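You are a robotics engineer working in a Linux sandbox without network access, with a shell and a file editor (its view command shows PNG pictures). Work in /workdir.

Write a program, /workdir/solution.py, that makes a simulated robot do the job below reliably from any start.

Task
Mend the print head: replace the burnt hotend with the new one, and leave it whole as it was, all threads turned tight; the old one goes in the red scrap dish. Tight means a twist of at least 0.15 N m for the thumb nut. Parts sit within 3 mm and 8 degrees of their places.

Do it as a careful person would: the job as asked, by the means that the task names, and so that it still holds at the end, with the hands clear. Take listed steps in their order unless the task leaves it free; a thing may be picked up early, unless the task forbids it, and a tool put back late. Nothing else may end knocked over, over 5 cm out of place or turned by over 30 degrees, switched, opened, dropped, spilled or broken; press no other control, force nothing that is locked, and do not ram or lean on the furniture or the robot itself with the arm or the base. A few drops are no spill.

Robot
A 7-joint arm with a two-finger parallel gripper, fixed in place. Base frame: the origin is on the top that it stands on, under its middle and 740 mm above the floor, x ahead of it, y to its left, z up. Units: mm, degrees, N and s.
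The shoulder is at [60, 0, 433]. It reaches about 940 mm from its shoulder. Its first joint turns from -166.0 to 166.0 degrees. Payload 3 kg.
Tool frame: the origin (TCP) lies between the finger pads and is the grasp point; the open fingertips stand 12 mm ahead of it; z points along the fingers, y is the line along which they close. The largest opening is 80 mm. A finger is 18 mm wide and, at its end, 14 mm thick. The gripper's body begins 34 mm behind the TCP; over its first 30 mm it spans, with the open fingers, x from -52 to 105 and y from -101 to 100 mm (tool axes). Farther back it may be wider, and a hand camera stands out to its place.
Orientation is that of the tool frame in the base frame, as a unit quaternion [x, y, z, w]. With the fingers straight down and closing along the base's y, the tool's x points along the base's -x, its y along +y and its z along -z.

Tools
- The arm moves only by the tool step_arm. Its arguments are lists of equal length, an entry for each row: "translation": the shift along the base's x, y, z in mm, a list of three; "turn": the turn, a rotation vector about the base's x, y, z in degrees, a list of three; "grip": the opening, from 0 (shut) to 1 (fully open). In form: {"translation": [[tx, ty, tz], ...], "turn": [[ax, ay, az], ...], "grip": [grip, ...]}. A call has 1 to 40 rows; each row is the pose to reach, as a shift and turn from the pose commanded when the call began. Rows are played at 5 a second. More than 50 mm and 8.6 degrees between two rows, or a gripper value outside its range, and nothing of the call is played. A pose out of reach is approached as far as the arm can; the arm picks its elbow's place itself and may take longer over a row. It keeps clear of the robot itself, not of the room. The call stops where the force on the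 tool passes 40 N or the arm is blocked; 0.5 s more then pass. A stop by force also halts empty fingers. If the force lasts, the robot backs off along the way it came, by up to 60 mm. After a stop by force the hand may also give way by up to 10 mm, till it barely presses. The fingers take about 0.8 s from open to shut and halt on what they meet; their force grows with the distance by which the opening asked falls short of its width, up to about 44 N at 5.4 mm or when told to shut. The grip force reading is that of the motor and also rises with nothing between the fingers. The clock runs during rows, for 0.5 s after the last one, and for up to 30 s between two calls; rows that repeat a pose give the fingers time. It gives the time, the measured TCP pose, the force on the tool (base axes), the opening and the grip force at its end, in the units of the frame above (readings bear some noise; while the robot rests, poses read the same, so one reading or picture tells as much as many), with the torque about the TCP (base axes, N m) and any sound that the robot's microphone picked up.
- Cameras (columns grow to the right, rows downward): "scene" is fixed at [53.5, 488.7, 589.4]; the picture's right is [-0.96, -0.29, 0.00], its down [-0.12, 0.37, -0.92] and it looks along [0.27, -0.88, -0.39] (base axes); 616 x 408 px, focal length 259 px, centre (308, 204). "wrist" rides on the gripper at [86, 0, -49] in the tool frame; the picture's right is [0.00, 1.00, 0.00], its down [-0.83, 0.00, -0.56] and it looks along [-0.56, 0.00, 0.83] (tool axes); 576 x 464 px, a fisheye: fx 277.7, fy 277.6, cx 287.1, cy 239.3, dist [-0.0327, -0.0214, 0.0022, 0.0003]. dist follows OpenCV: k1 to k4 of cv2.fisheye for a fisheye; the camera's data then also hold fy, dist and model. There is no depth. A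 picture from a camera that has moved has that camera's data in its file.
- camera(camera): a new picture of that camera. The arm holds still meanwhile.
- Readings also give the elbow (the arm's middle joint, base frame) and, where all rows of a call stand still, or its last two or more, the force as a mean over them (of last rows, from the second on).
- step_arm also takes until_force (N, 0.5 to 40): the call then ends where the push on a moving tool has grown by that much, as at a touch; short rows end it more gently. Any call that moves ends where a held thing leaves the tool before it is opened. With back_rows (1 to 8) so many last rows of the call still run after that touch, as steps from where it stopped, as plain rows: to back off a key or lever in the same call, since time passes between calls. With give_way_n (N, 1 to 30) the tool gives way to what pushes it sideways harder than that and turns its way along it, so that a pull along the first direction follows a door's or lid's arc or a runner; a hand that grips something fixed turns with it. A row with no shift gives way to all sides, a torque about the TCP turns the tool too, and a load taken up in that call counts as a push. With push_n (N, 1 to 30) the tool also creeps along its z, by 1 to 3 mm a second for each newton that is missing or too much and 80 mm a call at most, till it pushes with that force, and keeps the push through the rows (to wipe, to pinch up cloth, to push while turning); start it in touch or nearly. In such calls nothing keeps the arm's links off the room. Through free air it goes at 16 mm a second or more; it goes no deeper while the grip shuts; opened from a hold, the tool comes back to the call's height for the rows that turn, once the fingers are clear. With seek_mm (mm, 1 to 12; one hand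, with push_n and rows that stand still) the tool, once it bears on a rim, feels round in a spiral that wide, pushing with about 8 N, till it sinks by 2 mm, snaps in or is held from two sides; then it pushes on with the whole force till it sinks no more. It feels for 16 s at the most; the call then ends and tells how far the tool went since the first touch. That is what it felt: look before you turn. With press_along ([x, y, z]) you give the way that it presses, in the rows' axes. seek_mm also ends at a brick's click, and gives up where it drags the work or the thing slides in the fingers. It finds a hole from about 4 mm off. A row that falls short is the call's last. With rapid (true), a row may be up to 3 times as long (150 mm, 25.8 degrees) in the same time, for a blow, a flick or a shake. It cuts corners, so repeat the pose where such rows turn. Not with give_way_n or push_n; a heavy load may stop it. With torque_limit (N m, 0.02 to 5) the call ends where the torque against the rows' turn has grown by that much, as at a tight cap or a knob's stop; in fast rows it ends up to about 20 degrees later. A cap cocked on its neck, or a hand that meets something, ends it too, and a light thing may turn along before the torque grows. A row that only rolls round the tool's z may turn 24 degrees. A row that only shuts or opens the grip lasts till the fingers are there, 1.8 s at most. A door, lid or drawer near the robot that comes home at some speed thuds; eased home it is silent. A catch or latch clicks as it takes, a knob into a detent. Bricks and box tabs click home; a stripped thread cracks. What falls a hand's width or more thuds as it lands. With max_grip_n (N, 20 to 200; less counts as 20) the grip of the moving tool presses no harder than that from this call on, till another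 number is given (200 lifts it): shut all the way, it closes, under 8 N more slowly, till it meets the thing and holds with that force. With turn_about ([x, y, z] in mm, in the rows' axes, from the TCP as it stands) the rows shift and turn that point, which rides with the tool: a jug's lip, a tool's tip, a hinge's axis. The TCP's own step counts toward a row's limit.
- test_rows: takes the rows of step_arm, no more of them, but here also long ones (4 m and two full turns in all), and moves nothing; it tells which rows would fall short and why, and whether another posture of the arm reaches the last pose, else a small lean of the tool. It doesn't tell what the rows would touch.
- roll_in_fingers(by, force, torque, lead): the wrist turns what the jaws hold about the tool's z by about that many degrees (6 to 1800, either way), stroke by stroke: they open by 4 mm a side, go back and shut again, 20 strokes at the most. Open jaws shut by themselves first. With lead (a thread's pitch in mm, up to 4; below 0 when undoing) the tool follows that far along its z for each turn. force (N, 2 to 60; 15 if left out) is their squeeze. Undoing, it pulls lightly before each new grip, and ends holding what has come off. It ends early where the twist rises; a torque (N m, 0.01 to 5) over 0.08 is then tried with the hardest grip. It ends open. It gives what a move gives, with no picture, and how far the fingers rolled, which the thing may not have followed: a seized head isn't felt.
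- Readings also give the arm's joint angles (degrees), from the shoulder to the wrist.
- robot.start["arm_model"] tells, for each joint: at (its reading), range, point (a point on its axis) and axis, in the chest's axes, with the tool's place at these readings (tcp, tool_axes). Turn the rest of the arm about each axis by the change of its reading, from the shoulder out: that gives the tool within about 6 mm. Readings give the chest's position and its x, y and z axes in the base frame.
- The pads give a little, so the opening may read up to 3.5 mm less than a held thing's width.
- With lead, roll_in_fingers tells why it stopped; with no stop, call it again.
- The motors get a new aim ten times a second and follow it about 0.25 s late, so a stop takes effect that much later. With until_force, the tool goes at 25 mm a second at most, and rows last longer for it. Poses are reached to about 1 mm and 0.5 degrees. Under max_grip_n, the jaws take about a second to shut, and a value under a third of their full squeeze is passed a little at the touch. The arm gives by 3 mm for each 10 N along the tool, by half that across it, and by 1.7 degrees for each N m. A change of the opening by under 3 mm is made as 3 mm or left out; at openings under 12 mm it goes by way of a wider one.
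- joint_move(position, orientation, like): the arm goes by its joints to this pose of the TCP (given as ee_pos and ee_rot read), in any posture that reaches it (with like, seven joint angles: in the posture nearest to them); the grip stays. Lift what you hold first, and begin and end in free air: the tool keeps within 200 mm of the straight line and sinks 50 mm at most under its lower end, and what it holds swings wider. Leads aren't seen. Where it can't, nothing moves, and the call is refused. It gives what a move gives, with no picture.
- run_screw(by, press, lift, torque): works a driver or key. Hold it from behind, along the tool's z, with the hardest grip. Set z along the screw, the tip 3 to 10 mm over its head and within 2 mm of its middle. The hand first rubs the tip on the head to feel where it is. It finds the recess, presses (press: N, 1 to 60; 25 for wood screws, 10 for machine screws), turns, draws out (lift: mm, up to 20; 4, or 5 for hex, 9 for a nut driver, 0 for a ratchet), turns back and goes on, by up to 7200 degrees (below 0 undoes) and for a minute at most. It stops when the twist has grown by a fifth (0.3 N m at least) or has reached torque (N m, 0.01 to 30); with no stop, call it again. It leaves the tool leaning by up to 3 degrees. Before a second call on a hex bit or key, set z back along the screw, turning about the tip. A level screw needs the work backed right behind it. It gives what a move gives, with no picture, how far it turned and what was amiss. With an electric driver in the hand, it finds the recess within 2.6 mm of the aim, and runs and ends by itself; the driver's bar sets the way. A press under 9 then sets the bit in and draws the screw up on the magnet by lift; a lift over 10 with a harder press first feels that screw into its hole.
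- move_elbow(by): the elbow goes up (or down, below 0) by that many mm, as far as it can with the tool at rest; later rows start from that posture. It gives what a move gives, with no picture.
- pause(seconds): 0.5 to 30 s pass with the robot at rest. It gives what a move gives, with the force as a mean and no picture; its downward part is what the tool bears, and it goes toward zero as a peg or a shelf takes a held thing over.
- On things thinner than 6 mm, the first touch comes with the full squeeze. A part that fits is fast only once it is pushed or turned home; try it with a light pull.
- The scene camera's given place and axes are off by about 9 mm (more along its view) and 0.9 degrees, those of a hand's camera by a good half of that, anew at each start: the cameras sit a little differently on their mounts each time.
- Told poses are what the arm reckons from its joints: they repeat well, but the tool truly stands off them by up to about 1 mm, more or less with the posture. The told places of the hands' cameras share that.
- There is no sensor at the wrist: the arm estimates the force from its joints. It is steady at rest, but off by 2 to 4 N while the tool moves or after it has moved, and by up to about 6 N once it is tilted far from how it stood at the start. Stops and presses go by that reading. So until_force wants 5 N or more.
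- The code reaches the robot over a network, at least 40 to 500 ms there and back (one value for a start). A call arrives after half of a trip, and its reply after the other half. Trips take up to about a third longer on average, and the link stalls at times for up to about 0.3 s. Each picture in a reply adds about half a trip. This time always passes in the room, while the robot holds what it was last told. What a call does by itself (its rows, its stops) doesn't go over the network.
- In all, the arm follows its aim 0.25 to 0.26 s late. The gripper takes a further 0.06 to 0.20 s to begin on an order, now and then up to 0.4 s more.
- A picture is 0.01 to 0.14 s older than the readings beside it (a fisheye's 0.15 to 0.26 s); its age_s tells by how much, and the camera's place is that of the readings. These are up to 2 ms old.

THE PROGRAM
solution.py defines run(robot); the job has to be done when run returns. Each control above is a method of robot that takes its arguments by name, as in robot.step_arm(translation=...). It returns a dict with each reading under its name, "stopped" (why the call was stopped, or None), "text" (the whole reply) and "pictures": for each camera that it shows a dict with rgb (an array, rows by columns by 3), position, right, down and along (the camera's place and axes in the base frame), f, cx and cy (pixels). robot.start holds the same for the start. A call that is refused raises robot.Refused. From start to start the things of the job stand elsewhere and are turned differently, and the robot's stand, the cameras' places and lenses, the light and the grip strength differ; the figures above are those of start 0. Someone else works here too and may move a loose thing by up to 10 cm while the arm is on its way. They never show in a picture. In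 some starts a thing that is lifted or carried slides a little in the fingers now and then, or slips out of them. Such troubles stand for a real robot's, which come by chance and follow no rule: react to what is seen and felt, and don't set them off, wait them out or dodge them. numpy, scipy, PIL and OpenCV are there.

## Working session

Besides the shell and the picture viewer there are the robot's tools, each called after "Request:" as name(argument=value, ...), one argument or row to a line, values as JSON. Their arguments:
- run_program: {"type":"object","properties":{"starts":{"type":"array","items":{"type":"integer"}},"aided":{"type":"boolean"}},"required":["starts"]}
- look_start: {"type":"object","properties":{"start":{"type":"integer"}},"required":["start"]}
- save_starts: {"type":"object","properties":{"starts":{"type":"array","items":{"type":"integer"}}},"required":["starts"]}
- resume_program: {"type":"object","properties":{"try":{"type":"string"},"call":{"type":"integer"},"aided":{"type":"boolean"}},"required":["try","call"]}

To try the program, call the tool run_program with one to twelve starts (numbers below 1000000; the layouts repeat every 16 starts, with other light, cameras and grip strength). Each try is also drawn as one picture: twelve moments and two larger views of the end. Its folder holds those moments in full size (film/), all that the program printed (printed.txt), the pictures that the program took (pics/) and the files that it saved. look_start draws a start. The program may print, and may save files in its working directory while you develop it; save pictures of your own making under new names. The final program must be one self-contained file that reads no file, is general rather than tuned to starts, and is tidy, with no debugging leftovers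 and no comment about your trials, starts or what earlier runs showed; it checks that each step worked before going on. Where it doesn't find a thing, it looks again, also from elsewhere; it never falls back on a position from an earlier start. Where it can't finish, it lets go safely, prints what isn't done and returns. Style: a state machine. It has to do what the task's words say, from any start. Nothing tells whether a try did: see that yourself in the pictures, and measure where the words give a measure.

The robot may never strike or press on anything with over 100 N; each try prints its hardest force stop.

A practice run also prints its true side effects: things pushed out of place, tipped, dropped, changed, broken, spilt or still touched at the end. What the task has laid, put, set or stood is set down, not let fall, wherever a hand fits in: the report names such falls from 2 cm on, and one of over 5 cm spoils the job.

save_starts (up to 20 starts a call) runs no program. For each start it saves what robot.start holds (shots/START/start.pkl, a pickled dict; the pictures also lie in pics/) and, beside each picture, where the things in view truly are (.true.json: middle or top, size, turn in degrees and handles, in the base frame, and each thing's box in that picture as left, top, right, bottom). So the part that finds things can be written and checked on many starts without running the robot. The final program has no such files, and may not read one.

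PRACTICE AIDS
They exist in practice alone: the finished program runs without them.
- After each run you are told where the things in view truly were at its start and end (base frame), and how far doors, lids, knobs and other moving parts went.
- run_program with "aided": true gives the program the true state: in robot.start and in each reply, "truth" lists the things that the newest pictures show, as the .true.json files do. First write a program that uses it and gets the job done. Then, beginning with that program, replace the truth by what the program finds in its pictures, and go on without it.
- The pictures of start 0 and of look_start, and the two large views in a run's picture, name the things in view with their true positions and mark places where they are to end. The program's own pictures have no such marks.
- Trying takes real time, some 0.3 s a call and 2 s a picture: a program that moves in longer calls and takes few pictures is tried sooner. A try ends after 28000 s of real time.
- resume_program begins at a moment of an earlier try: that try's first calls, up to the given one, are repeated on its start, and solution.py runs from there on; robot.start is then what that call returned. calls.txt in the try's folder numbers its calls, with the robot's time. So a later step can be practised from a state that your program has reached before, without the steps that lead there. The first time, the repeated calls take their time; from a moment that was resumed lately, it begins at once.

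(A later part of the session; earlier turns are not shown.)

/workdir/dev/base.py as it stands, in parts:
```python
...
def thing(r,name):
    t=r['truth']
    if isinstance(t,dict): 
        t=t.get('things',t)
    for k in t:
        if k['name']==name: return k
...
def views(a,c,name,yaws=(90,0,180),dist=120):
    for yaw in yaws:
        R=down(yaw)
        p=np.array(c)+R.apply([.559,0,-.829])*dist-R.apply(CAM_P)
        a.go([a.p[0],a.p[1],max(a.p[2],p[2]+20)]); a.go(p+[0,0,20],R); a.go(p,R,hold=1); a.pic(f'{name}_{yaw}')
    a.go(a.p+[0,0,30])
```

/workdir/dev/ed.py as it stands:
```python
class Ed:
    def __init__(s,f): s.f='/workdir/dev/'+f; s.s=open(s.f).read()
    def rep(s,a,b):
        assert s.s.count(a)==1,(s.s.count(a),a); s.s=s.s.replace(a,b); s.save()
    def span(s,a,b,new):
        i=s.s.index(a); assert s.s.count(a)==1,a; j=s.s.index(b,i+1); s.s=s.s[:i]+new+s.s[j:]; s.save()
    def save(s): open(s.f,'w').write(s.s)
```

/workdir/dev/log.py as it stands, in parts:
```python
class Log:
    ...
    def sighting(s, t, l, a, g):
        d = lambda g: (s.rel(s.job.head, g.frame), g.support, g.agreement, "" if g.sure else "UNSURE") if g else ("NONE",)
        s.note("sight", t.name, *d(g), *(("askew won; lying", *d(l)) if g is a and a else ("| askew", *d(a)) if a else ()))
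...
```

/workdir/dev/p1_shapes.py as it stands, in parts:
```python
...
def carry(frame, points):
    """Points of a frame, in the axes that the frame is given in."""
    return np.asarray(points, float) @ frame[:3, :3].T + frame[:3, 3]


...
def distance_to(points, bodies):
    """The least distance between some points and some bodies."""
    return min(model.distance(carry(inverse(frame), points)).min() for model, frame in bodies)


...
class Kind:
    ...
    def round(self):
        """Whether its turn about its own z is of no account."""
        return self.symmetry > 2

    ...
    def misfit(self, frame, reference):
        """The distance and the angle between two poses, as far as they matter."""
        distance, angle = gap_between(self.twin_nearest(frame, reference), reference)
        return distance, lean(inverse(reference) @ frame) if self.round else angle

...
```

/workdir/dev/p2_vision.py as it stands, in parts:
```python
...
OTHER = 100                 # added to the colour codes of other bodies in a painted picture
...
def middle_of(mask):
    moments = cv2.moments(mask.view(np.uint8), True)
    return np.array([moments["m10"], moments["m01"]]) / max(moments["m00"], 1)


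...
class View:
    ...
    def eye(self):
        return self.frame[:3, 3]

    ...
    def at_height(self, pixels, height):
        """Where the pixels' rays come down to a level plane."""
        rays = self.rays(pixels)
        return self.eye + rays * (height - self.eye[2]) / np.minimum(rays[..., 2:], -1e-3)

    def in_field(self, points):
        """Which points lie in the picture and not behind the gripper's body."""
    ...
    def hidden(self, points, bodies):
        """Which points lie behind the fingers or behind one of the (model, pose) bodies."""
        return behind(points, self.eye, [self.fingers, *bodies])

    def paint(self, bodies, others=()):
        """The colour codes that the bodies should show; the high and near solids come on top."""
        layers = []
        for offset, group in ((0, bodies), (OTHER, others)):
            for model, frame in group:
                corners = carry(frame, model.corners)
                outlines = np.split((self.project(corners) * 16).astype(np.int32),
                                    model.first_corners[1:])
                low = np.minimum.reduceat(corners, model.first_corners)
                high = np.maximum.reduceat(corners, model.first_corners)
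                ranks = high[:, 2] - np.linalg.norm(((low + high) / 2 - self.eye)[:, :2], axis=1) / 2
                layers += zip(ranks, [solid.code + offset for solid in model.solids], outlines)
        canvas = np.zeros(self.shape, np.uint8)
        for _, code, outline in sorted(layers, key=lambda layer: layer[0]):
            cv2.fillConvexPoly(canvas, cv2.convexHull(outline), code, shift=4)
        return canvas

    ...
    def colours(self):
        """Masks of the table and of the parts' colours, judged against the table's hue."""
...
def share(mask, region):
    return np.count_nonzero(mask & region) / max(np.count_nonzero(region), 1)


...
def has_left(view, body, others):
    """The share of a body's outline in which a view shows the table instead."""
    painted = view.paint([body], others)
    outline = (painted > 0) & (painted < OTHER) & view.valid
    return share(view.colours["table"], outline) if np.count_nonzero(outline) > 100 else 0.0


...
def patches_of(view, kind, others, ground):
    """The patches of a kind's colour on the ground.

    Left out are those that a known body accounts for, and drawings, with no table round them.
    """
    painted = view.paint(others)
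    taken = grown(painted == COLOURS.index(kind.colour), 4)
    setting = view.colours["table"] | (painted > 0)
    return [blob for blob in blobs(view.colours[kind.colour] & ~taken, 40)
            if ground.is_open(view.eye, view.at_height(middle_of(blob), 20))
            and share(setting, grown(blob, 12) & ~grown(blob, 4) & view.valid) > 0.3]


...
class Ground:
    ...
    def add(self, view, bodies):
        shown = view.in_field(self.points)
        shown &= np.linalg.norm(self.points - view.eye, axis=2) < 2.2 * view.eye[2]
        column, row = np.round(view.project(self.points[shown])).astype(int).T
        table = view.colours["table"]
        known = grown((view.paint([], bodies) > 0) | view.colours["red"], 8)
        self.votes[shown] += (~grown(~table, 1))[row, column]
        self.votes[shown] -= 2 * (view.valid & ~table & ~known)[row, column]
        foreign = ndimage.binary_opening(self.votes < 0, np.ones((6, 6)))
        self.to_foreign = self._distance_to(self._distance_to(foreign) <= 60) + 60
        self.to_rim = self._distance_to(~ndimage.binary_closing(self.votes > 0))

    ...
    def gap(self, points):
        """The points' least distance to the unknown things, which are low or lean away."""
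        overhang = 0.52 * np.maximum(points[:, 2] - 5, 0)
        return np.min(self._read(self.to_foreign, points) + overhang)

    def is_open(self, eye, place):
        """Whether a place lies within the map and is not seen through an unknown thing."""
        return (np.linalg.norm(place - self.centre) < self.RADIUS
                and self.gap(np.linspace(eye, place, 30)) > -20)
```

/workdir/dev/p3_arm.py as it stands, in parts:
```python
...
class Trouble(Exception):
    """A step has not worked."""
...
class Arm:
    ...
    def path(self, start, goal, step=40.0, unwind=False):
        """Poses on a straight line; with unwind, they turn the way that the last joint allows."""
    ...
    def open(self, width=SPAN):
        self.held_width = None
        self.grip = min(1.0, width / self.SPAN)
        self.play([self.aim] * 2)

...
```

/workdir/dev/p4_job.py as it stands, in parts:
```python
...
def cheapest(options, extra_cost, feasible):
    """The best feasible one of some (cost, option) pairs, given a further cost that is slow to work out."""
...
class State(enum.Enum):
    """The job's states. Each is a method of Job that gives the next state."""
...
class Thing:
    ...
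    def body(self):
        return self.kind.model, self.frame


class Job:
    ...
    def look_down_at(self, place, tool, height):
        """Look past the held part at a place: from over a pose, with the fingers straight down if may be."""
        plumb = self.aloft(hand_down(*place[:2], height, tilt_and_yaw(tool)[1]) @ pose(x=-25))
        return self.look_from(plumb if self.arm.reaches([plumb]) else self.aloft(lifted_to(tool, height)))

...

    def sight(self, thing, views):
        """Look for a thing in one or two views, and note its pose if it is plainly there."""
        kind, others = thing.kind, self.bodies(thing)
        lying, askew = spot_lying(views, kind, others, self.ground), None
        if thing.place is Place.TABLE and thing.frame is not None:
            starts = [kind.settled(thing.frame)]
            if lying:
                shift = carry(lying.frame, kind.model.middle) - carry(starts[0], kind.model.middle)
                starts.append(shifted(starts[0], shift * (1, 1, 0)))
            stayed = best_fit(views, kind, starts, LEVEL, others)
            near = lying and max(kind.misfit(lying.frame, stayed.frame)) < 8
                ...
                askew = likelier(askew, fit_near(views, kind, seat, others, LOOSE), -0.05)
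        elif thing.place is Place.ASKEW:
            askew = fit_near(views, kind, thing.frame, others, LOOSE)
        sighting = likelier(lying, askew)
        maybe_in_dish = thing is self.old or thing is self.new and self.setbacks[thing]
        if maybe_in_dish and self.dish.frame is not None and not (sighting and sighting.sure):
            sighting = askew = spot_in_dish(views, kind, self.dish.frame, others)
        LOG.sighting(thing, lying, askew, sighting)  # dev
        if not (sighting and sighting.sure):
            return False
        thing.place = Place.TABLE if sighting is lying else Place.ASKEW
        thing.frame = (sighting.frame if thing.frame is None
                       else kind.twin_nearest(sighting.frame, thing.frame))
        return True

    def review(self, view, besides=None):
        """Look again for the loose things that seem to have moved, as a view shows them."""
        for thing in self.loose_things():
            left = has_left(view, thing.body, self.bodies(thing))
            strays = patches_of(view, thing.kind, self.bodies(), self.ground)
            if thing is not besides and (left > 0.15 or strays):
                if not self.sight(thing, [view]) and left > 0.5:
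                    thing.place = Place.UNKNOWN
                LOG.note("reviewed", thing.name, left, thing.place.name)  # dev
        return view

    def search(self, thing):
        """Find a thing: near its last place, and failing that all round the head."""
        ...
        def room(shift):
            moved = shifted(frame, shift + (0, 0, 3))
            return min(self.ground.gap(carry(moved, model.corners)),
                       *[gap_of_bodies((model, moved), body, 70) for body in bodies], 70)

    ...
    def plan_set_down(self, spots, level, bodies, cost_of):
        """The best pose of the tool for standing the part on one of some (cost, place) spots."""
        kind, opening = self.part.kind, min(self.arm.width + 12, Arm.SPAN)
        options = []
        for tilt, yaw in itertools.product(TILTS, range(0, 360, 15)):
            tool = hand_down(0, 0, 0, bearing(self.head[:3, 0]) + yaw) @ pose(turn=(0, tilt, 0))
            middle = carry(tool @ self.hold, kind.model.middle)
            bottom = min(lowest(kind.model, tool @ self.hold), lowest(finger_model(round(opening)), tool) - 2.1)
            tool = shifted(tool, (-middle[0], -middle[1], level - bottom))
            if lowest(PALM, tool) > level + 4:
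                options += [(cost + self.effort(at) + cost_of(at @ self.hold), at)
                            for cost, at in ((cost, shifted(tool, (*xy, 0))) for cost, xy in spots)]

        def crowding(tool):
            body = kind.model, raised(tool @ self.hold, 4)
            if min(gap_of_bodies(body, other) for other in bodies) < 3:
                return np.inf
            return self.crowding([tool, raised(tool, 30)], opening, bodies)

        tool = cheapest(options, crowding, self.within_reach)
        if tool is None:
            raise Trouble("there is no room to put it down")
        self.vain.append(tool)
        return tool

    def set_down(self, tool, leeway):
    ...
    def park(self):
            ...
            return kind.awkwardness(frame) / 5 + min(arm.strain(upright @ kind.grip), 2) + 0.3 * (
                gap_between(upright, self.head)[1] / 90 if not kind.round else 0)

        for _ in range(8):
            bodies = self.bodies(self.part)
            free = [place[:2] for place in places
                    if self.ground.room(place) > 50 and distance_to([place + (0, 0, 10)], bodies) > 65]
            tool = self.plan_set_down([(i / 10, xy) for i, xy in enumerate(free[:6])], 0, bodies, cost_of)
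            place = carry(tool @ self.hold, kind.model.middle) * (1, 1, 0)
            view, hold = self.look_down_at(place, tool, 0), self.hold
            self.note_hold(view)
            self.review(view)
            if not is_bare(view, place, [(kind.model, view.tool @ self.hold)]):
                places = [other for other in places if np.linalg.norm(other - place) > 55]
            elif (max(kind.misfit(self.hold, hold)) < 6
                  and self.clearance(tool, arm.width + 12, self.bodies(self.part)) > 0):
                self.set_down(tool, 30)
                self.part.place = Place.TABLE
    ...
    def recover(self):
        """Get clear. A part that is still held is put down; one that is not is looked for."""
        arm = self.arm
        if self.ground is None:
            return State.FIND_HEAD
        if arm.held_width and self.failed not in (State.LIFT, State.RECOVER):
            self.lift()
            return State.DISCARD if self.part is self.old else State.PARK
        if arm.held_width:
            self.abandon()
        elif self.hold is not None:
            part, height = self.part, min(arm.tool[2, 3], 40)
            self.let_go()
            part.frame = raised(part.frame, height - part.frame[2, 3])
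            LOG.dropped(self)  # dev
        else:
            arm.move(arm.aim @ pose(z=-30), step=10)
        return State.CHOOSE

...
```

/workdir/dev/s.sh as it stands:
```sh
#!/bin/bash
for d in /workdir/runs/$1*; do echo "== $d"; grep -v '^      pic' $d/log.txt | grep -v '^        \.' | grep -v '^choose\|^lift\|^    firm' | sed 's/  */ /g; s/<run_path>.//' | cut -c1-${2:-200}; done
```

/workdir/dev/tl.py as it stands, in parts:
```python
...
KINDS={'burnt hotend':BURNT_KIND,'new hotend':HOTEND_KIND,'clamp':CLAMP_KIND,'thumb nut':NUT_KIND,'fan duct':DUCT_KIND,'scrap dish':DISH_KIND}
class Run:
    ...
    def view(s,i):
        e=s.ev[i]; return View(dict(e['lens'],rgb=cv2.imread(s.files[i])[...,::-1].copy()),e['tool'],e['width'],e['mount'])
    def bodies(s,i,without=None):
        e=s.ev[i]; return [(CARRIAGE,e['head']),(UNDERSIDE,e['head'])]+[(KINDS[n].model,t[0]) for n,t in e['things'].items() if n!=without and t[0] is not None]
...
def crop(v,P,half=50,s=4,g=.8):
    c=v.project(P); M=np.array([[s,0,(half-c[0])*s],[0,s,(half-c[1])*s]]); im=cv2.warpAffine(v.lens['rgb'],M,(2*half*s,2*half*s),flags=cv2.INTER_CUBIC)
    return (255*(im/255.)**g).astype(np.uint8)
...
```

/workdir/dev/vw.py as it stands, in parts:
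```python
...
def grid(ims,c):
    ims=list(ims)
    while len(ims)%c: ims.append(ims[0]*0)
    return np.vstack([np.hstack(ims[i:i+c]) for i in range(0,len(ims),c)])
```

View /workdir/view/a.png

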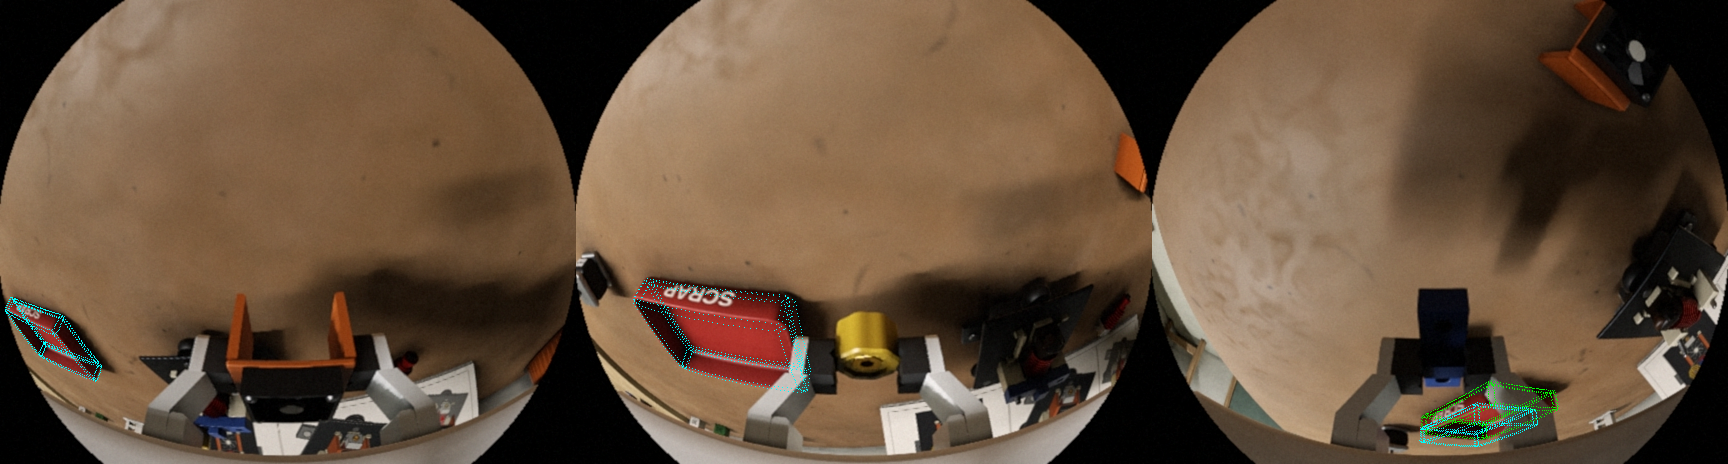

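```bash
cd /workdir/dev && cat > t9.py <<'EOF'
exec(open('/workdir/dev/tl.py').read())
# all review-made changes of pose: steepness and exposure against the size of the change
for d in sorted(glob.glob('/workdir/runs/04[012]_*')):
    try: r=Run(os.path.basename(d))
    except Exception: continue
    for i,e in enumerate(r.ev[:-1]):
        n=r.ev[i+1]
        if e['head'] is None: continue
        for name,(f,p,s) in e['things'].items():
            g,q,_=n['things'][name]
            if name==e['part'] or name==n['part'] and e['state'] in ('locate',) or f is None or p not in('TABLE','ASKEW'): continue
            k=KINDS[name]
            dist=np.linalg.norm(carry(f,k.model.middle)-carry(g,k.model.middle)); ang=k.misfit(g,f)[1]
            if dist>12 or ang>25 or q=='UNKNOWN':
                v=r.view(i); out=[]
                for fr in (f,g):
                    pts=carry(fr,k.model.points[::5])
                    out+= [np.linalg.norm(carry(fr,k.model.middle)-v.eye)/v.eye[2], (v.in_field(pts)&~v.hidden(pts,r.bodies(i,name))).mean()]
                print(os.path.basename(d),i,e['state'],name,q,round(dist),round(ang),np.round(out,2))
EOF
python t9.py
```

```text
040_start107 10 pick_up new hotend TABLE 1 90 [1.76 1.   1.76 1.  ]
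040_start107 20 park fan duct TABLE 8 90 [1.01 0.43 1.07 0.23]
040_start107 23 pick_up fan duct UNKNOWN 0 0 [0.98 0.74 0.98 0.74]
040_start108 8 park new hotend TABLE 15 121 [2.54 0.62 2.64 0.66]
040_start108 10 park scrap dish TABLE 12 3 [3.98 0.64 3.89 0.69]
040_start108 12 park scrap dish TABLE 40 2 [4.11 1.   4.45 0.89]
040_start108 13 discard scrap dish TABLE 33 1 [1.34 1.   1.15 0.86]
040_start108 16 locate clamp TABLE 6 180 [2.17 1.   2.19 1.  ]
040_start96 8 park new hotend TABLE 21 67 [2.63 0.39 2.79 0.3 ]
040_start96 10 park new hotend UNKNOWN 0 0 [2.18 0.33 2.18 0.33]
040_start99 12 park scrap dish TABLE 35 88 [3.45 0.51 3.7  0.52]
040_start99 13 discard scrap dish TABLE 39 88 [1.35 1.   1.2  0.95]
040_start99 18 pick_up fan duct TABLE 757 4 [2.69 0.   5.32 0.2 ]
040_start99 19 park scrap dish TABLE 12 5 [2.06 0.66 2.15 0.65]
040_start99 19 park fan duct TABLE 759 5 [6.19 0.   1.   1.  ]
041_start112 21 pick_up scrap dish UNKNOWN 0 0 [3.68 0.02 3.68 0.02]
041_start116 22 locate scrap dish UNKNOWN 0 0 [1.26 0.01 1.26 0.01]
041_start117 8 park new hotend TABLE 17 173 [2.69 0.97 2.73 0.53]
041_start117 10 park new hotend UNKNOWN 0 0 [2.08 0.34 2.08 0.34]
041_start117 14 park scrap dish TABLE 13 1 [2.89 0.2  2.8  0.24]
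041_start117 15 discard scrap dish TABLE 14 1 [1.14 1.   1.2  1.  ]
041_start119 8 park new hotend UNKNOWN 0 0 [1.75 0.41 1.75 0.41]
041_start119 12 park new hotend TABLE 18 173 [1.65 0.61 1.74 0.45]
041_start122 8 park new hotend TABLE 17 163 [2.11 1.   2.21 1.  ]
041_start122 10 park new hotend TABLE 5 120 [2.65 1.   2.67 1.  ]
041_start123 8 park new hotend TABLE 2 90 [1.56 1.   1.54 1.  ]
042_start124 8 park new hotend UNKNOWN 0 0 [1.77 0.52 1.77 0.52]
042_start126 13 park fan duct UNKNOWN 0 0 [1.84 1.   1.84 1.  ]
042_start126 19 pick_up thumb nut TABLE 10 180 [3.49 0.98 3.57 0.91]
042_start126 23 pick_up thumb nut TABLE 9 180 [0.99 1.   0.99 1.  ]
042_start127 12 park scrap dish TABLE 64 1 [3.   0.41 3.5  0.29]
042_start130 29 park scrap dish TABLE 14 0 [3.28 0.33 3.27 0.34]
042_start133 20 locate thumb nut TABLE 9 180 [2.53 1.   2.58 1.  ]
042_start133 24 pick_up thumb nut TABLE 8 180 [2.22 1.   2.18 1.  ]
042_start135 8 park new hotend UNKNOWN 0 0 [1.63 0.19 1.63 0.19]
```

```bash
cd /workdir/dev && python - <<'EOF'
from ed import Ed
e=Ed('p2_vision.py')
e.rep('''    def paint(self, bodies, others=()):
''','''    def overlooks(self, points, reach=2.2):
        """Which points of the table lie within so many camera heights; farther ones show too flat."""
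        return np.linalg.norm(points - self.eye, axis=-1) < reach * self.eye[2]

    def shows_well(self, body, others):
        """Whether most of a body is seen, and from well above."""
        points = carry(body[1], body[0].points)
        return np.mean(self.overlooks(points, 1.6) & self.in_field(points) & ~self.hidden(points, others)) > 0.6

    def paint(self, bodies, others=()):
''')
e.rep('''        shown = view.in_field(self.points)
        shown &= np.linalg.norm(self.points - view.eye, axis=2) < 2.2 * view.eye[2]
''','''        shown = view.in_field(self.points) & view.overlooks(self.points)
''')
e.rep('''            if ground.is_open(view.eye, view.at_height(middle_of(blob), 20))
''','''            if ground.is_open(view, view.at_height(middle_of(blob), 20))
''')
e.rep('''    def is_open(self, eye, place):
        """Whether a place lies within the map and is not seen through an unknown thing."""
        return (np.linalg.norm(place - self.centre) < self.RADIUS
                and self.gap(np.linspace(eye, place, 30)) > -20)
''','''    def is_open(self, view, place):
        """Whether a view overlooks a place within the map, and not through an unknown thing."""
        return (np.linalg.norm(place - self.centre) < self.RADIUS and view.overlooks(place)
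                and self.gap(np.linspace(view.eye, place, 30)) > -20)
''')
e.rep('''    painted = view.paint([body], others)
    outline = (painted > 0) & (painted < OTHER) & view.valid
    return share(view.colours["table"], outline) if np.count_nonzero(outline) > 100 else 0.0
''','''    painted = view.paint([body], others)
    outline = (painted > 0) & (painted < OTHER) & view.valid
    return share(view.colours["table"], outline) if view.shows_well(body, others) else 0.0
''')
e=Ed('p4_job.py')
e.rep('''    def sight(self, thing, views):
        """Look for a thing in one or two views, and note its pose if it is plainly there."""
''','''    def sight(self, thing, views, by_chance=False):
        """Look for a thing in one or two views, and note its pose if it is plainly there.

        A view that was not taken for the purpose has to show it well.
        """
''')
e.rep('''        if not (sighting and sighting.sure):
            return False
        thing.place =''','''        if not (sighting and sighting.sure):
            return False
        if by_chance and not views[-1].shows_well((kind.model, sighting.frame), others):
            return False
        thing.place =''')
e.rep("if not self.sight(thing, [view]) and left > 0.5:","if not self.sight(thing, [view], by_chance=True) and left > 0.5:")
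e.rep('''        """The best pose of the tool for standing the part on one of some (cost, place) spots."""
''','''        """The best pose of the tool for standing the part on one of some (cost, place) spots, or None."""
''')
e.rep('''        tool = cheapest(options, crowding, self.within_reach)
        if tool is None:
            raise Trouble("there is no room to put it down")
        self.vain.append(tool)
        return tool
''','''        tool = cheapest(options, crowding, self.within_reach)
        if tool is not None:
            self.vain.append(tool)
        return tool
''')
e.rep('''            place = carry(tool @ self.hold, kind.model.middle) * (1, 1, 0)
''','''            if tool is None:
                places = [place for place in places if distance_to_spots(place)]
            place = carry(tool @ self.hold, kind.model.middle) * (1, 1, 0)
''')
EOF
grep -n "def park" -A52 p4_job.py
```

```text
628:    def park(self):
629-        """Stand the part on bare table in front of the head, as upright as the hold allows."""
630-        arm, kind = self.arm, self.part.kind
631-        places = [carry(self.head, (x, y, 0)) for x in range(-300, 301, 50) for y in range(-280, -79, 40)
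632-                  if np.hypot(x, y) > 155]
633-        places = [place for place in places if 380 < np.linalg.norm((place - arm.shoulder)[:2]) < 720]
634-        places.sort(key=lambda place: np.linalg.norm(place - self.head[:3, 3]))
635-
636-        def cost_of(frame):
637-            upright = pose(*frame[:3, 3], bearing(frame[:3, 0]))
638-            return kind.awkwardness(frame) / 5 + min(arm.strain(upright @ kind.grip), 2) + 0.3 * (
639-                gap_between(upright, self.head)[1] / 90 if not kind.round else 0)
640-
641-        for _ in range(8):
642-            bodies = self.bodies(self.part)
643-            free = [place[:2] for place in places
644-                    if self.ground.room(place) > 50 and distance_to([place + (0, 0, 10)], bodies) > 65]
645-            tool = self.plan_set_down([(i / 10, xy) for i, xy in enumerate(free[:6])], 0, bodies, cost_of)
646-            if tool is None:
647-                places = [place for place in places if distance_to_spots(place)]
648-            place = carry(tool @ self.hold, kind.model.middle) * (1, 1, 0)
649-            view, hold = self.look_down_at(place, tool, 0), self.hold
650-            self.note_hold(view)
651-            self.review(view)
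652-            if not is_bare(view, place, [(kind.model, view.tool @ self.hold)]):
653-                places = [other for other in places if np.linalg.norm(other - place) > 55]
654-            elif (max(kind.misfit(self.hold, hold)) < 6
655-                  and self.clearance(tool, arm.width + 12, self.bodies(self.part)) > 0):
656-                self.set_down(tool, 30)
657-                self.part.place = Place.TABLE
658-                return State.CHOOSE
659-        raise Trouble("there is no bare place for it")
660-
661-    def discard(self):
662-        """Lay the burnt hotend in the dish, once that is seen from right above."""
663-        for _ in range(6):
664-            before = self.dish.frame
665-            spots = [(np.hypot(x, y) / 40, carry(before, (x, y, 0))[:2])
666-                     for x in (-36, -18, 0, 18, 36) for y in (-22, -11, 0, 11, 22)]
667-            tool = self.plan_set_down(spots, DISH_FLOOR, self.bodies(self.old),
668-                                      lambda frame: abs(frame[2, 1]) * 5)
669-            view, hold = self.look_down_at(before[:3, 3], tool, 115), self.hold
670-            self.note_hold(view)
671-            if not self.sight(self.dish, [view]):
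672-                self.search(self.dish)
673-            elif max(*gap_between(before, self.dish.frame), *gap_between(hold, self.hold)) < 6:
674-                self.set_down(tool, 14)
675-                self.laid = True
676-                return State.LOCATE
677-        raise Trouble("the dish looks different each time")
678-
679-    # -------- states: building up
680-
```

```bash
cd /workdir/dev && python - <<'EOF'
from ed import Ed
e=Ed('p4_job.py')
e.span('''            free = [place[:2] for place in places
''','''            place = carry(tool @ self.hold, kind.model.middle) * (1, 1, 0)
''','''            free = [place for place in places
                    if self.ground.room(place) > 50 and distance_to([place + (0, 0, 10)], bodies) > 65][:6]
            tool = self.plan_set_down([(i / 10, place[:2]) for i, place in enumerate(free)], 0, bodies, cost_of)
            if tool is None:
                places = [place for place in places if not any(place is tried for tried in free)]
                continue
''')
e.rep('''            view, hold = self.look_down_at(before[:3, 3], tool, 115), self.hold
''','''            if tool is None:
                self.search(self.dish)
                continue
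            view, hold = self.look_down_at(before[:3, 3], tool, 115), self.hold
''')
e.rep('raise Trouble("the dish looks different each time")','raise Trouble("there is no way to lay it in the dish")')
e.rep("            return State.DISCARD if self.part is self.old else State.PARK\n","            return State.PARK\n")
EOF
for s in 130 125; do ./s.sh 042_start$s 170 | grep -v 'reviewed\|0.0 0.0 UNSURE' | sed -n '/pick_up new/,/verify new/p' | grep -v 'sight [fstc]' | head -70; done
```

```text
pick_up new hotend call 101 t 373.1
 sight new hotend [-273.69 32.14 -0.12 -0. -0. 144.68] 0.76 0.89 
 sight new hotend [-272.39 31.64 0.08 -2.52 0.81 144.68] 0.76 0.5 
 gripped new hotend [-0.09 -0.06 0.1 0. -0. 0. ] 20.7 [0.1 0.5 1.8]
TROUBLE Trouble: it has slipped out of the fingers
recover new hotend call 112 t 409.2
 dropped at [-273.39 32.34 36.2 -2.52 0.81 144.68]
locate new hotend call 114 t 412.4
 sight new hotend [-272.9 32.34 0.7 0. 0. 144.49] 0.61 0.82 | askew [-271.64 33.91 -2.22 -1.83 -1.48 144.48] 0.59 0.83 
pick_up new hotend call 120 t 423.1
 sight new hotend [-272.62 32.81 -0.16 0. -0. 144.6 ] 0.77 0.91 
 sight new hotend [-272.14 31.7 -0.11 -2.52 0.81 144.69] 0.75 0.5 
 gripped new hotend [ 0.12 0.03 -0.02 0.41 -0.21 0.01] 20.7 [-0.8 0.4 1.3]
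TROUBLE Trouble: it has slipped out of the fingers
recover new hotend call 131 t 474.8
 dropped at [-273.05 32.64 35.8 -2.09 1.24 144.69]
locate new hotend call 133 t 477.9
 sight new hotend [-272.04 32.25 0.78 0. 0. 146.58] 0.62 0.81 | askew [-271.97 31.96 1.2 -1. 0.84 146.69] 0.64 0.81 
pick_up new hotend call 139 t 488.9
 sight new hotend [-272.01 32.76 -0.15 0. -0. 146.7 ] 0.74 0.89 
 sight new hotend [-271.12 31.75 -0.07 -2.55 0.78 146.76] 0.73 0.49 
 gripped new hotend [ 0.09 0.05 0. -0. 0. 0.16] 20.7 [0.4 0. 0.9]
TROUBLE Trouble: it has slipped out of the fingers
recover new hotend call 152 t 542.6
 dropped at [-271.4 31.87 40. -2.67 0.67 146.91]
locate new hotend call 154 t 545.6
 sight new hotend [-216.2 -43.18 9.06 -76.65 48.31 94.66] 0.68 0.86 | askew [-216.3 -43.25 9.45 -78.38 50.16 93.89] 0.69 0.86 
pick_up new hotend call 160 t 556.1
 sight new hotend [-215.63 -43.33 8.43 -76.91 48.09 94.98] 0.77 0.9 
 sight new hotend [-215.93 -43.71 8.33 -76.78 48.21 94.81] 0.58 0.83 
 gripped new hotend [ 0.02 0.06 0. 0.17 -0.06 0.08] 67.1 [-0.2 -0.2 2.4]
insert new hotend call 171 t 604.1
TROUBLE Trouble: it has to be taken anew
recover new hotend call 171 t 604.1
park new hotend call 173 t 607.2
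 held new hotend [-0.97 1.84 -0.4 0.39 4.98 -0.07] vs usual [ -0.53 -3.4 -1.35 -31.56 32.47 85.45] 0.54 0.88 
TROUBLE Trouble: the arm has fallen short
recover new hotend call 177 t 620.6
park new hotend call 179 t 624.0
 held new hotend [ 0.33 -0.45 0.11 -0.14 0.04 -0.04] vs usual [ -0.07 -3.09 -1.48 -31.71 32.39 85.45] 0.64 0.82 
 down [ -3.38 -241.61 2.39 0.27 20.02 -0.03]
pick_up new hotend call 186 t 641.7
 sight new hotend [ -3.63 -242.76 -0.09 0. -0. -1.85] 0.57 0.78 
 sight new hotend [ -4.21 -242.94 -0.14 0.01 -0. -1.92] 0.69 0.81 
 gripped new hotend [-0. 0.1 0.1 -0. 0. -0. ] 20.7 [ 1.3 -0.6 1.4]
insert new hotend call 198 t 673.8
 held new hotend [-0.47 0.32 -0.61 0.07 -0.05 0.04] vs usual [-0.43 0.76 -0.44 0.24 -0.05 0.13] 0.67 0.67 
 tried [0. 0. 0. 0.] -> [-0.02 -0.34 3.45 0.23] [-0.3 -0.1 2. ]
 walls [ 0.85 -0.45 0.75] [-0.26 0.8 2.76 0.16 0.03 -0.09]
 seated new hotend [ 0.13 0.72 -0.64 0.24 0.11 0.23] from goal [ 0.13 0.72 -0.64 0.24 0.11 0.23] [-0.6 -0.4 2.9]
verify new hotend call 212 t 700.8
pick_up new hotend call 101 t 374.5
 sight new hotend [ -62.96 83.46 -0.27 2.93 0.31 -168.05] 0.75 0.9 
 sight new hotend [ -63.52 83.17 -0.13 -0. 0.01 -167.97] 0.78 0.93 
 gripped new hotend [-0.05 0.08 -0. 0. -0. 0. ] 20.7 [0.1 0.1 0.3]
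insert new hotend call 113 t 412.8
TROUBLE Trouble: it has to be taken anew
recover new hotend call 113 t 412.8
park new hotend call 115 t 416.2
 held new hotend [-1.08 -0.22 -0.11 -0.26 0.01 0.12] vs usual [ 0.42 -0.77 -2.28 0.07 -22.15 178.62] 0.6 0.87 
 down [ 101.42 -161.44 -0.33 -0.19 0.15 60.11]
pick_up new hotend call 123 t 437.1
 sight new hotend [ 101.45 -160.9 -0.22 0. -0. 60.13] 0.81 0.86 
 sight new hotend [ 101.34 -161.18 0.03 0.01 -0. 60.02] 0.8 0.8 
 gripped new hotend [-0.12 -0.07 0. 0. 0. 0. ] 20.7 [0.2 0.6 1.3]
insert new hotend call 135 t 475.8
 held new hotend [-0.09 0.21 -0.36 -0.03 0.04 -0.2 ] vs usual [-0.05 0.39 -0.41 -0.28 -0.16 -0.16] 0.68 0.66 
 tried [ 0. 0. 0. -0.] -> [ 0.05 -0.21 3.68 -0.02] [0.5 1.6 0.8]
 walls [ 1.12 -0.3 0.84] [ 0.26 0.85 3.08 0.04 -0.03 -0.06]
 seated new hotend [ 0.42 0.75 -0.53 0.19 -0.09 -0.02] from goal [ 0.42 0.75 -0.53 0.19 -0.09 -0.02] [-0.1 0.1 2.1]
verify new hotend call 149 t 502.8
```

```bash
cd /workdir/dev && sed -n '108,153p' ../runs/042_start130/calls.txt | cut -c1-260; ls ../runs/042_start130; cat log.py | head -40
```

```text
108 351.1 s step_arm
109 352.6 s test_rows
110 353.1 s test_rows
111 356.4 s step_arm
112 356.6 s camera
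113 359.3 s step_arm
114 361.5 s step_arm
115 364.9 s step_arm
116 366.4 s step_arm
117 368.1 s step_arm
118 370.1 s step_arm
119 370.4 s test_rows
120 371.7 s step_arm
121 373.1 s step_arm
122 373.3 s camera
123 375.1 s step_arm
124 375.4 s test_rows
125 379.1 s step_arm
126 379.4 s camera
127 384.1 s test_rows
128 388.8 s step_arm
129 392.3 s step_arm
130 392.5 s camera
131 399.3 s test_rows
132 400.5 s step_arm
133 402.3 s step_arm
134 405.4 s step_arm
135 407.6 s step_arm
136 409.2 s step_arm
137 410.7 s step_arm
138 412.4 s step_arm
139 414.2 s step_arm
140 414.5 s test_rows
141 415.8 s step_arm
142 419.0 s step_arm
143 419.2 s camera
144 419.8 s test_rows
145 423.1 s step_arm
146 423.4 s camera
147 440.2 s step_arm
148 440.5 s test_rows
149 440.8 s camera
150 447.4 s test_rows
151 452.1 s step_arm
152 453.5 s step_arm
153 457.0 s step_arm
calls.txt
events.pkl
film
film.png
log.txt
pics
printed.txt
saves.pkl
solution.py


class Log:
    def __init__(s):
        import pickle, time
        s.pk = pickle; s.events = []; s.saves = {}; s.n = 0; s.job = None; s.calls = 0; s.truth = None; s.clock = 0; s.file = None
        np.set_printoptions(precision=2, suppress=True, linewidth=200)
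    def out(s, *a):
        if s.file is None: s.file = open("log.txt", "w")
        print(*a, file=s.file, flush=True)
    def rel(s, f, t):
        d = inverse(f) @ t; return np.round(np.r_[d[:3, 3], turn_between(np.eye(4), d)], 2)
    def note(s, *a): s.out("   ", *[round(x, 2) if isinstance(x, float) else x for x in a])
    def call(s, arm, r):
        s.calls += 1; s.clock = r.get("clock")
        snd = [l for l in r["text"].split("\n") if l.startswith("sound") or "rolled" in l]
        h = s.job.head if s.job and s.job.head is not None else np.eye(4)
        s.out("        .", s.calls - 1, s.clock, carry(inverse(h), arm.tool[:3, 3]).round(1), "yaw", round(tilt_and_yaw(inverse(h) @ arm.tool)[1]), "J3", arm.joints[2], "J7", arm.joints[6], "F", arm.force, "w", arm.width, arm.stopped[:90], *snd)
        if any(l.startswith("sound") for l in snd): s.note("SOUND", *snd)
    def picture(s, arm, p):
        s.calls += 1; s.n += 1
        d = {k: v for k, v in p.items() if k != "rgb"}
        s.events.append(dict(lens=d, tool=arm.tool, width=arm.width, mount=arm.mount, call=s.calls - 1, head=s.job.head, hold=s.job.hold, part=s.job.part and s.job.part.name, state=s.st,
                             things={t.name: (t.frame, t.place.name, t.seat) for t in (s.job.old, s.job.dish, *s.job.stack)}))
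        s.pk.dump(s.events, open("events.pkl", "wb")); s.out("      pic", s.n - 1, "call", s.calls - 1)
    def state(s, job, st):
        s.job = job; s.st = st.value; s.out(st.value, job.part.name if job.part else "", "call", s.calls - 1, "t", s.clock)
        if st.value == "choose":
            s.saves[s.calls - 1] = dict(head=job.head, mount=job.arm.mount, votes=job.ground.votes.astype(np.int16), things={t.name: (t.frame, t.place.name, t.seat) for t in (job.old, job.dish, *job.stack)})
            s.pk.dump(s.saves, open("saves.pkl", "wb"))
    def trouble(s, job, st):
        import traceback
        s.out("TROUBLE", traceback.format_exc().strip().split("\n")[-1]); return st
    def sighting(s, t, l, a, g):
        d = lambda g: (s.rel(s.job.head, g.frame), g.support, g.agreement, "" if g.sure else "UNSURE") if g else ("NONE",)
        s.note("sight", t.name, *d(g), *(("askew won; lying", *d(l)) if g is a and a else ("| askew", *d(a)) if a else ()))
    def held(s, job, v, g): s.note("held", job.part.name, s.rel(v.tool @ job.hold, g.frame), "vs usual", s.rel(v.tool @ inverse(job.part.kind.grip), g.frame), g.support, g.agreement, "" if g.sure else "UNSURE")
    def head(s, job, sup): s.note("head", s.rel(np.eye(4), job.head), "mount", s.rel(np.eye(4), job.arm.mount), np.array(sup))
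    def seat(s, job, g): s.note("seat", job.part.name, s.rel(job.part.frame, g.frame), g.support, g.agreement, "" if g.sure else "UNSURE")
    def gripped(s, job): s.note("gripped", job.part.name, s.rel(job.part.frame, job.arm.tool @ job.hold), job.arm.width, job.arm.force)
```

```bash
cd /workdir/dev && cat t7.py; python t7.py 2>&1 | tail -40
```

```text
import glob,re,sys
for d in sorted(glob.glob('/workdir/runs/0[2-9]*')):
    if len(sys.argv)>1 and d.split('/')[-1][:3]<sys.argv[1]: continue
    try: L=open(d+'/log.txt').read().split('\n')
    except: continue
    st=None
    for i,l in enumerate(L):
        m=re.match(r'([a-z_]+) (.*) call',l)
        if m: st=m.groups()
        if l.startswith('TROUBLE') and 'slipped' in l:
            last=[x for x in L[max(0,i-4):i] if x.startswith('        .')][-1]
            pos=re.search(r'\[(.*?)\]',last).group(1).split()
            found=next((x for x in L[i:i+400] if x.strip().startswith('sight '+st[1]) and 'NONE' not in x[:40] and 'UNSURE' not in x.split('|')[0].split('askew')[0]),'-')
            f=re.search(r'\[(.*?)\]',found)
            print(d[-12:].split('/')[-1],'TEST' if 'test' in l else '    ',*st,[round(float(p)) for p in pos],'->',[round(float(p)) for p in f.group(1).split()] if f else None)
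030_start10 TEST discard burnt hotend [130, -17, 130] -> [118, -25, 5, 11, -2, 163]
030_start10 TEST insert new hotend [0, 3, 130] -> [-30, -6, 36, 13, -2, -132]
030_start10 TEST insert clamp [0, 25, 130] -> [-45, -63, 0, 0, 0, 2]
030_start10 TEST insert thumb nut [4, -106, 130] -> [11, -200, 0, 48, -160, -35]
030_start13 TEST discard burnt hotend [130, -18, 130] -> [161, 15, 0, 1, -4, 99]
030_start13 TEST insert new hotend [0, 3, 130] -> [14, -18, 61, -31, 173, 1]
030_start4 TEST discard burnt hotend [130, -17, 130] -> [35, -151, 0, 0, 0, 171]
030_start4      lift new hotend [19, 92, 128] -> [-13, 164, 9, 66, 59, -79]
030_start6      park thumb nut [-98, -159, 131] -> [147, -212, 19, -169, 63, 0]
030_start6 TEST discard burnt hotend [130, -17, 130] -> [274, -236, 0, 0, 0, 130]
030_start6 TEST insert new hotend [-8, -127, 130] -> [-4, -1, 38, -16, 27, 168]
030_start6 TEST insert clamp [0, 24, 130] -> [71, -90, 0, -150, 47, 75]
032_start10 TEST insert clamp [-45, -106, 130] -> [37, -115, 8, 61, -81, -81]
032_start10 TEST insert thumb nut [-61, -106, 130] -> [-47, -121, 0, 0, 0, -47]
032_start10 TEST insert thumb nut [-73, -106, 130] -> None
032_start4 TEST insert clamp [-4, -106, 130] -> [4, -77, -1, 0, 0, 8]
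032_start4 TEST insert thumb nut [42, -106, 130] -> [7, -67, 1, 0, 0, -28]
032_start4      insert thumb nut [-56, -92, 129] -> [-191, -234, 0, 0, 0, -42]
032_start4 TEST insert thumb nut [8, -106, 130] -> [-80, -133, 12, 92, -15, 45]
032_start4      lift thumb nut [-152, -156, 99] -> [-152, -158, 0, 0, 0, -20]
032_start4 TEST insert fan duct [-33, -135, 131] -> [-67, -230, 16, 14, 118, 123]
032_start4 TEST insert fan duct [0, -5, 130] -> [-136, -72, 15, 59, -83, -83]
032_start4      park fan duct [-146, -77, 142] -> [-155, -78, 42, -178, -24, 0]
032_start4      lift fan duct [-159, -64, 130] -> [-308, 6, 21, 18, 89, -18]
032_start4      insert fan duct [0, -28, 130] -> [-16, -358, 15, 39, 103, 103]
032_start6      lift new hotend [-111, -16, 129] -> [-77, -128, 10, -84, -47, -97]
032_start6 TEST insert clamp [-45, -106, 130] -> [-269, -73, 8, 90, -9, -9]
032_start6 TEST insert thumb nut [20, 24, 130] -> None
040_start107      lift fan duct [0, -5, 125] -> [-1, -5, 68, 2, 176, -2]
040_start110      lift new hotend [-207, 126, 70] -> [-157, 204, 10, 75, 66, -75]
041_start123      park fan duct [-99, -120, 80] -> [-99, -122, 0, 0, 0, 0]
041_start123      insert new hotend [-62, -19, 91] -> [-98, -4, 21, -94, 131, 18]
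042_start125      recover fan duct [107, -96, 101] -> [136, -60, 42, -180, 1, 0]
042_start126      park fan duct [92, -83, 87] -> [230, -191, 0, 0, 0, 91]
042_start130      lift new hotend [-276, 30, 36] -> [-273, 32, 1, 0, 0, 144]
042_start130      lift new hotend [-275, 30, 36] -> [-272, 32, 1, 0, 0, 147]
042_start130      lift new hotend [-274, 30, 71] -> [-216, -43, 9, -77, 48, 95]
042_start131      lift new hotend [-115, 85, 69] -> [-158, 89, 23, 150, -98, 3]
042_start133      lift new hotend [-203, 82, 34] -> [-203, 87, 0, 0, 0, -178]
042_start135      lift new hotend [39, -114, 70] -> [11, -95, 22, -20, -179, 0]
```

```bash
cd /workdir/dev && grep -n -B4 -A9 "gripped new" ../runs/042_start130/log.txt | cut -c1-220 | head -50;  grep -n -B2 -A5 "gripped new" ../runs/042_start133/log.txt | cut -c1-220 | head -10; cat > t9.py <<'EOF'
exec(open('/workdir/dev/tl.py').read())
r=Run('042_start130')
idx=[i for i,e in enumerate(r.ev) if e['state'] in('pick_up','locate') and e['part'] in ('new hotend',)]
ims=[]
for i in idx[:8]:
    v=r.view(i)
    ims.append(crop(v,carry(r.ev[i]['head'],(-272,32,10)),half=110,s=2,g=.8))
save('a',grid(ims,4))
EOF
python t9.py
```

```text
176-        . 108 400.5 [-276.1   30.6   66.5] yaw -125 J3 26.6 J7 -116.7 F [-0.4 -0.1  1.3] w 79.6 
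177-        . 109 402.3 [-276.1   30.5   66.4] yaw -125 J3 26.6 J7 -116.7 F [-0.2 -0.2  1.4] w 37.4 
178-        . 110 405.4 [-274.8   29.4   15.9] yaw -125 J3 21.6 J7 -107.9 F [-0.1  0.8  1.5] w 37.4 
179-        . 111 407.6 [-274.7   29.4   16. ] yaw -125 J3 21.6 J7 -107.9 F [0.1 0.5 1.8] w 20.7 
180:    gripped new hotend [-0.09 -0.06  0.1   0.   -0.    0.  ] 20.7 [0.1 0.5 1.8]
181-lift new hotend call 111 t 407.6
182-        . 112 409.2 [-275.8   30.1   36.2] yaw -125 J3 23.1 J7 -110.9 F [-0.6  1.6 -0.4] w 0.0 stopped in row 6: the held thing left the tool; the commanded pose is now the measured one
183-TROUBLE <run_path>.Trouble: it has slipped out of the fingers
184-recover new hotend call 112 t 409.2
185-        . 113 410.7 [-275.7   30.1   36.1] yaw -125 J3 23.1 J7 -110.9 F [-0.5  1.4  0. ] w 12.1 
186-        . 114 412.4 [-276.4   30.3   65.9] yaw -125 J3 26.3 J7 -116.5 F [-1.1 -1.3 -1.6] w 12.1 
187-    dropped at [-273.39   32.34   36.2    -2.52    0.81  144.68]
188-choose new hotend call 114 t 412.4
189-locate new hotend call 114 t 412.4
--
219-        . 127 466.2 [-275.8   30.5   66. ] yaw -125 J3 27.2 J7 -115.7 F [-0.4 -0.7  0.2] w 80.0 
220-        . 128 467.7 [-275.7   30.5   66. ] yaw -125 J3 27.2 J7 -115.7 F [-0.1 -0.6  0. ] w 38.6 
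221-        . 129 470.9 [-274.5   29.2   15.7] yaw -125 J3 22.4 J7 -107.2 F [-0.8  0.3  1.7] w 38.6 
222-        . 130 472.8 [-274.5   29.3   15.7] yaw -125 J3 22.5 J7 -108.5 F [-0.8  0.4  1.3] w 20.7 
223:    gripped new hotend [ 0.12  0.03 -0.02  0.41 -0.21  0.01] 20.7 [-0.8  0.4  1.3]
224-lift new hotend call 130 t 472.8
225-        . 131 474.8 [-275.3   30.2   35.8] yaw -125 J3 24.2 J7 -111.7 F [-0.2 -0.7 -0.3] w 0.0 stopped in row 7: the held thing left the tool; the commanded pose is now the measured one
226-TROUBLE <run_path>.Trouble: it has slipped out of the fingers
227-recover new hotend call 131 t 474.8
228-        . 132 476.2 [-275.4   30.2   35.7] yaw -125 J3 24.2 J7 -111.7 F [-0.1 -0.8 -0.3] w 12.1 
229-        . 133 477.9 [-275.9   30.5   65.6] yaw -125 J3 27.4 J7 -117.0 F [-1.4 -0.1 -0.4] w 12.1 
230-    dropped at [-273.05   32.64   35.8    -2.09    1.24  144.69]
231-choose new hotend call 133 t 477.9
232-locate new hotend call 133 t 477.9
--
269-        . 147 532.9 [-274.7   30.1   65.9] yaw -123 J3 28.3 J7 -117.9 F [0.2 0.  1.8] w 80.0 
270-        . 148 534.4 [-274.7   30.1   65.9] yaw -123 J3 28.3 J7 -117.9 F [0.2 0.2 1.7] w 38.2 
271-        . 149 537.4 [-273.6   30.    16.2] yaw -123 J3 23.5 J7 -110.2 F [ 0.6 -0.3  0.6] w 38.2 
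272-        . 150 539.3 [-273.7   30.    16.2] yaw -123 J3 23.5 J7 -110.2 F [0.4 0.  0.9] w 20.7 
273:    gripped new hotend [ 0.09  0.05  0.   -0.    0.    0.16] 20.7 [0.4 0.  0.9]
274-lift new hotend call 150 t 539.3
275-        . 151 541.5 [-273.7   29.6   36.1] yaw -123 J3 24.9 J7 -113.3 F [-0.1 -1.1  0.3] w 20.7 
276-        . 152 542.6 [-273.9   30.1   70.7] yaw -123 J3 28.5 J7 -119.5 F [ 0.  -0.2  1. ] w 0.0 stopped in row 3: the held thing left the tool; the commanded pose is now the measured one
277-TROUBLE <run_path>.Trouble: it has slipped out of the fingers
278-recover new hotend call 152 t 542.6
279-        . 153 544.0 [-273.9   30.1   70.4] yaw -123 J3 28.5 J7 -119.5 F [-0.1 -0.3  1.1] w 12.1 
280-        . 154 545.6 [-274.7   30.4  100.9] yaw -123 J3 33.2 J7 -125.9 F [0.  0.4 0.2] w 12.1 
281-    dropped at [-271.4    31.87   40.     -2.67    0.67  146.91]
282-choose new hotend call 154 t 545.6
--
312-    sight new hotend [-215.93  -43.71    8.33  -76.78   48.21   94.81] 0.58 0.83 
313-        . 167 595.1 [-237.7    0.2   55.1] yaw -244 J3 6.9 J7 -8.5 F [0.7 0.8 2.1] w 80.0 
314-        . 168 598.3 [-224.   -30.1   17.8] yaw -244 J3 3.3 J7 -5.3 F [-0.4 -0.3  2.4] w 80.0 
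315-        . 169 600.3 [-224.   -30.1   17.8] yaw -244 J3 3.3 J7 -5.3 F [-0.2 -0.2  2.4] w 67.1 
316:    gripped new hotend [ 0.02  0.06  0.    0.17 -0.06  0.08] 67.1 [-0.2 -0.2  2.4]
185-        . 114 407.5 [-202.8   82.    14.2] yaw -268 J3 13.6 J7 -5.7 F [-0.5 -0.3  0.5] w 37.8 
186-        . 115 409.6 [-202.8   82.    14.3] yaw -268 J3 13.6 J7 -5.7 F [-0.8 -0.3  0.6] w 20.7 
187:    gripped new hotend [ 0.  -0.   0.1  0.   0.  -0. ] 20.7 [-0.8 -0.3  0.6]
188-lift new hotend call 115 t 409.6
189-        . 116 411.5 [-203.    82.4   34.3] yaw -268 J3 15.4 J7 -6.6 F [0.1 0.6 0.1] w 0.0 stopped in row 7: the held thing left the tool; the commanded pose is now the measured one
190-TROUBLE <run_path>.Trouble: it has slipped out of the fingers
191-recover new hotend call 116 t 411.5
192-        . 117 412.8 [-203.1   82.5   34.2] yaw -268 J3 15.4 J7 -6.6 F [ 0.3  0.6 -1. ] w 12.0 
--
227-        . 132 466.3 [-202.4   83.9   13.5] yaw -268 J3 14.3 J7 -4.5 F [-1.   0.1  1.5] w 38.6 
```

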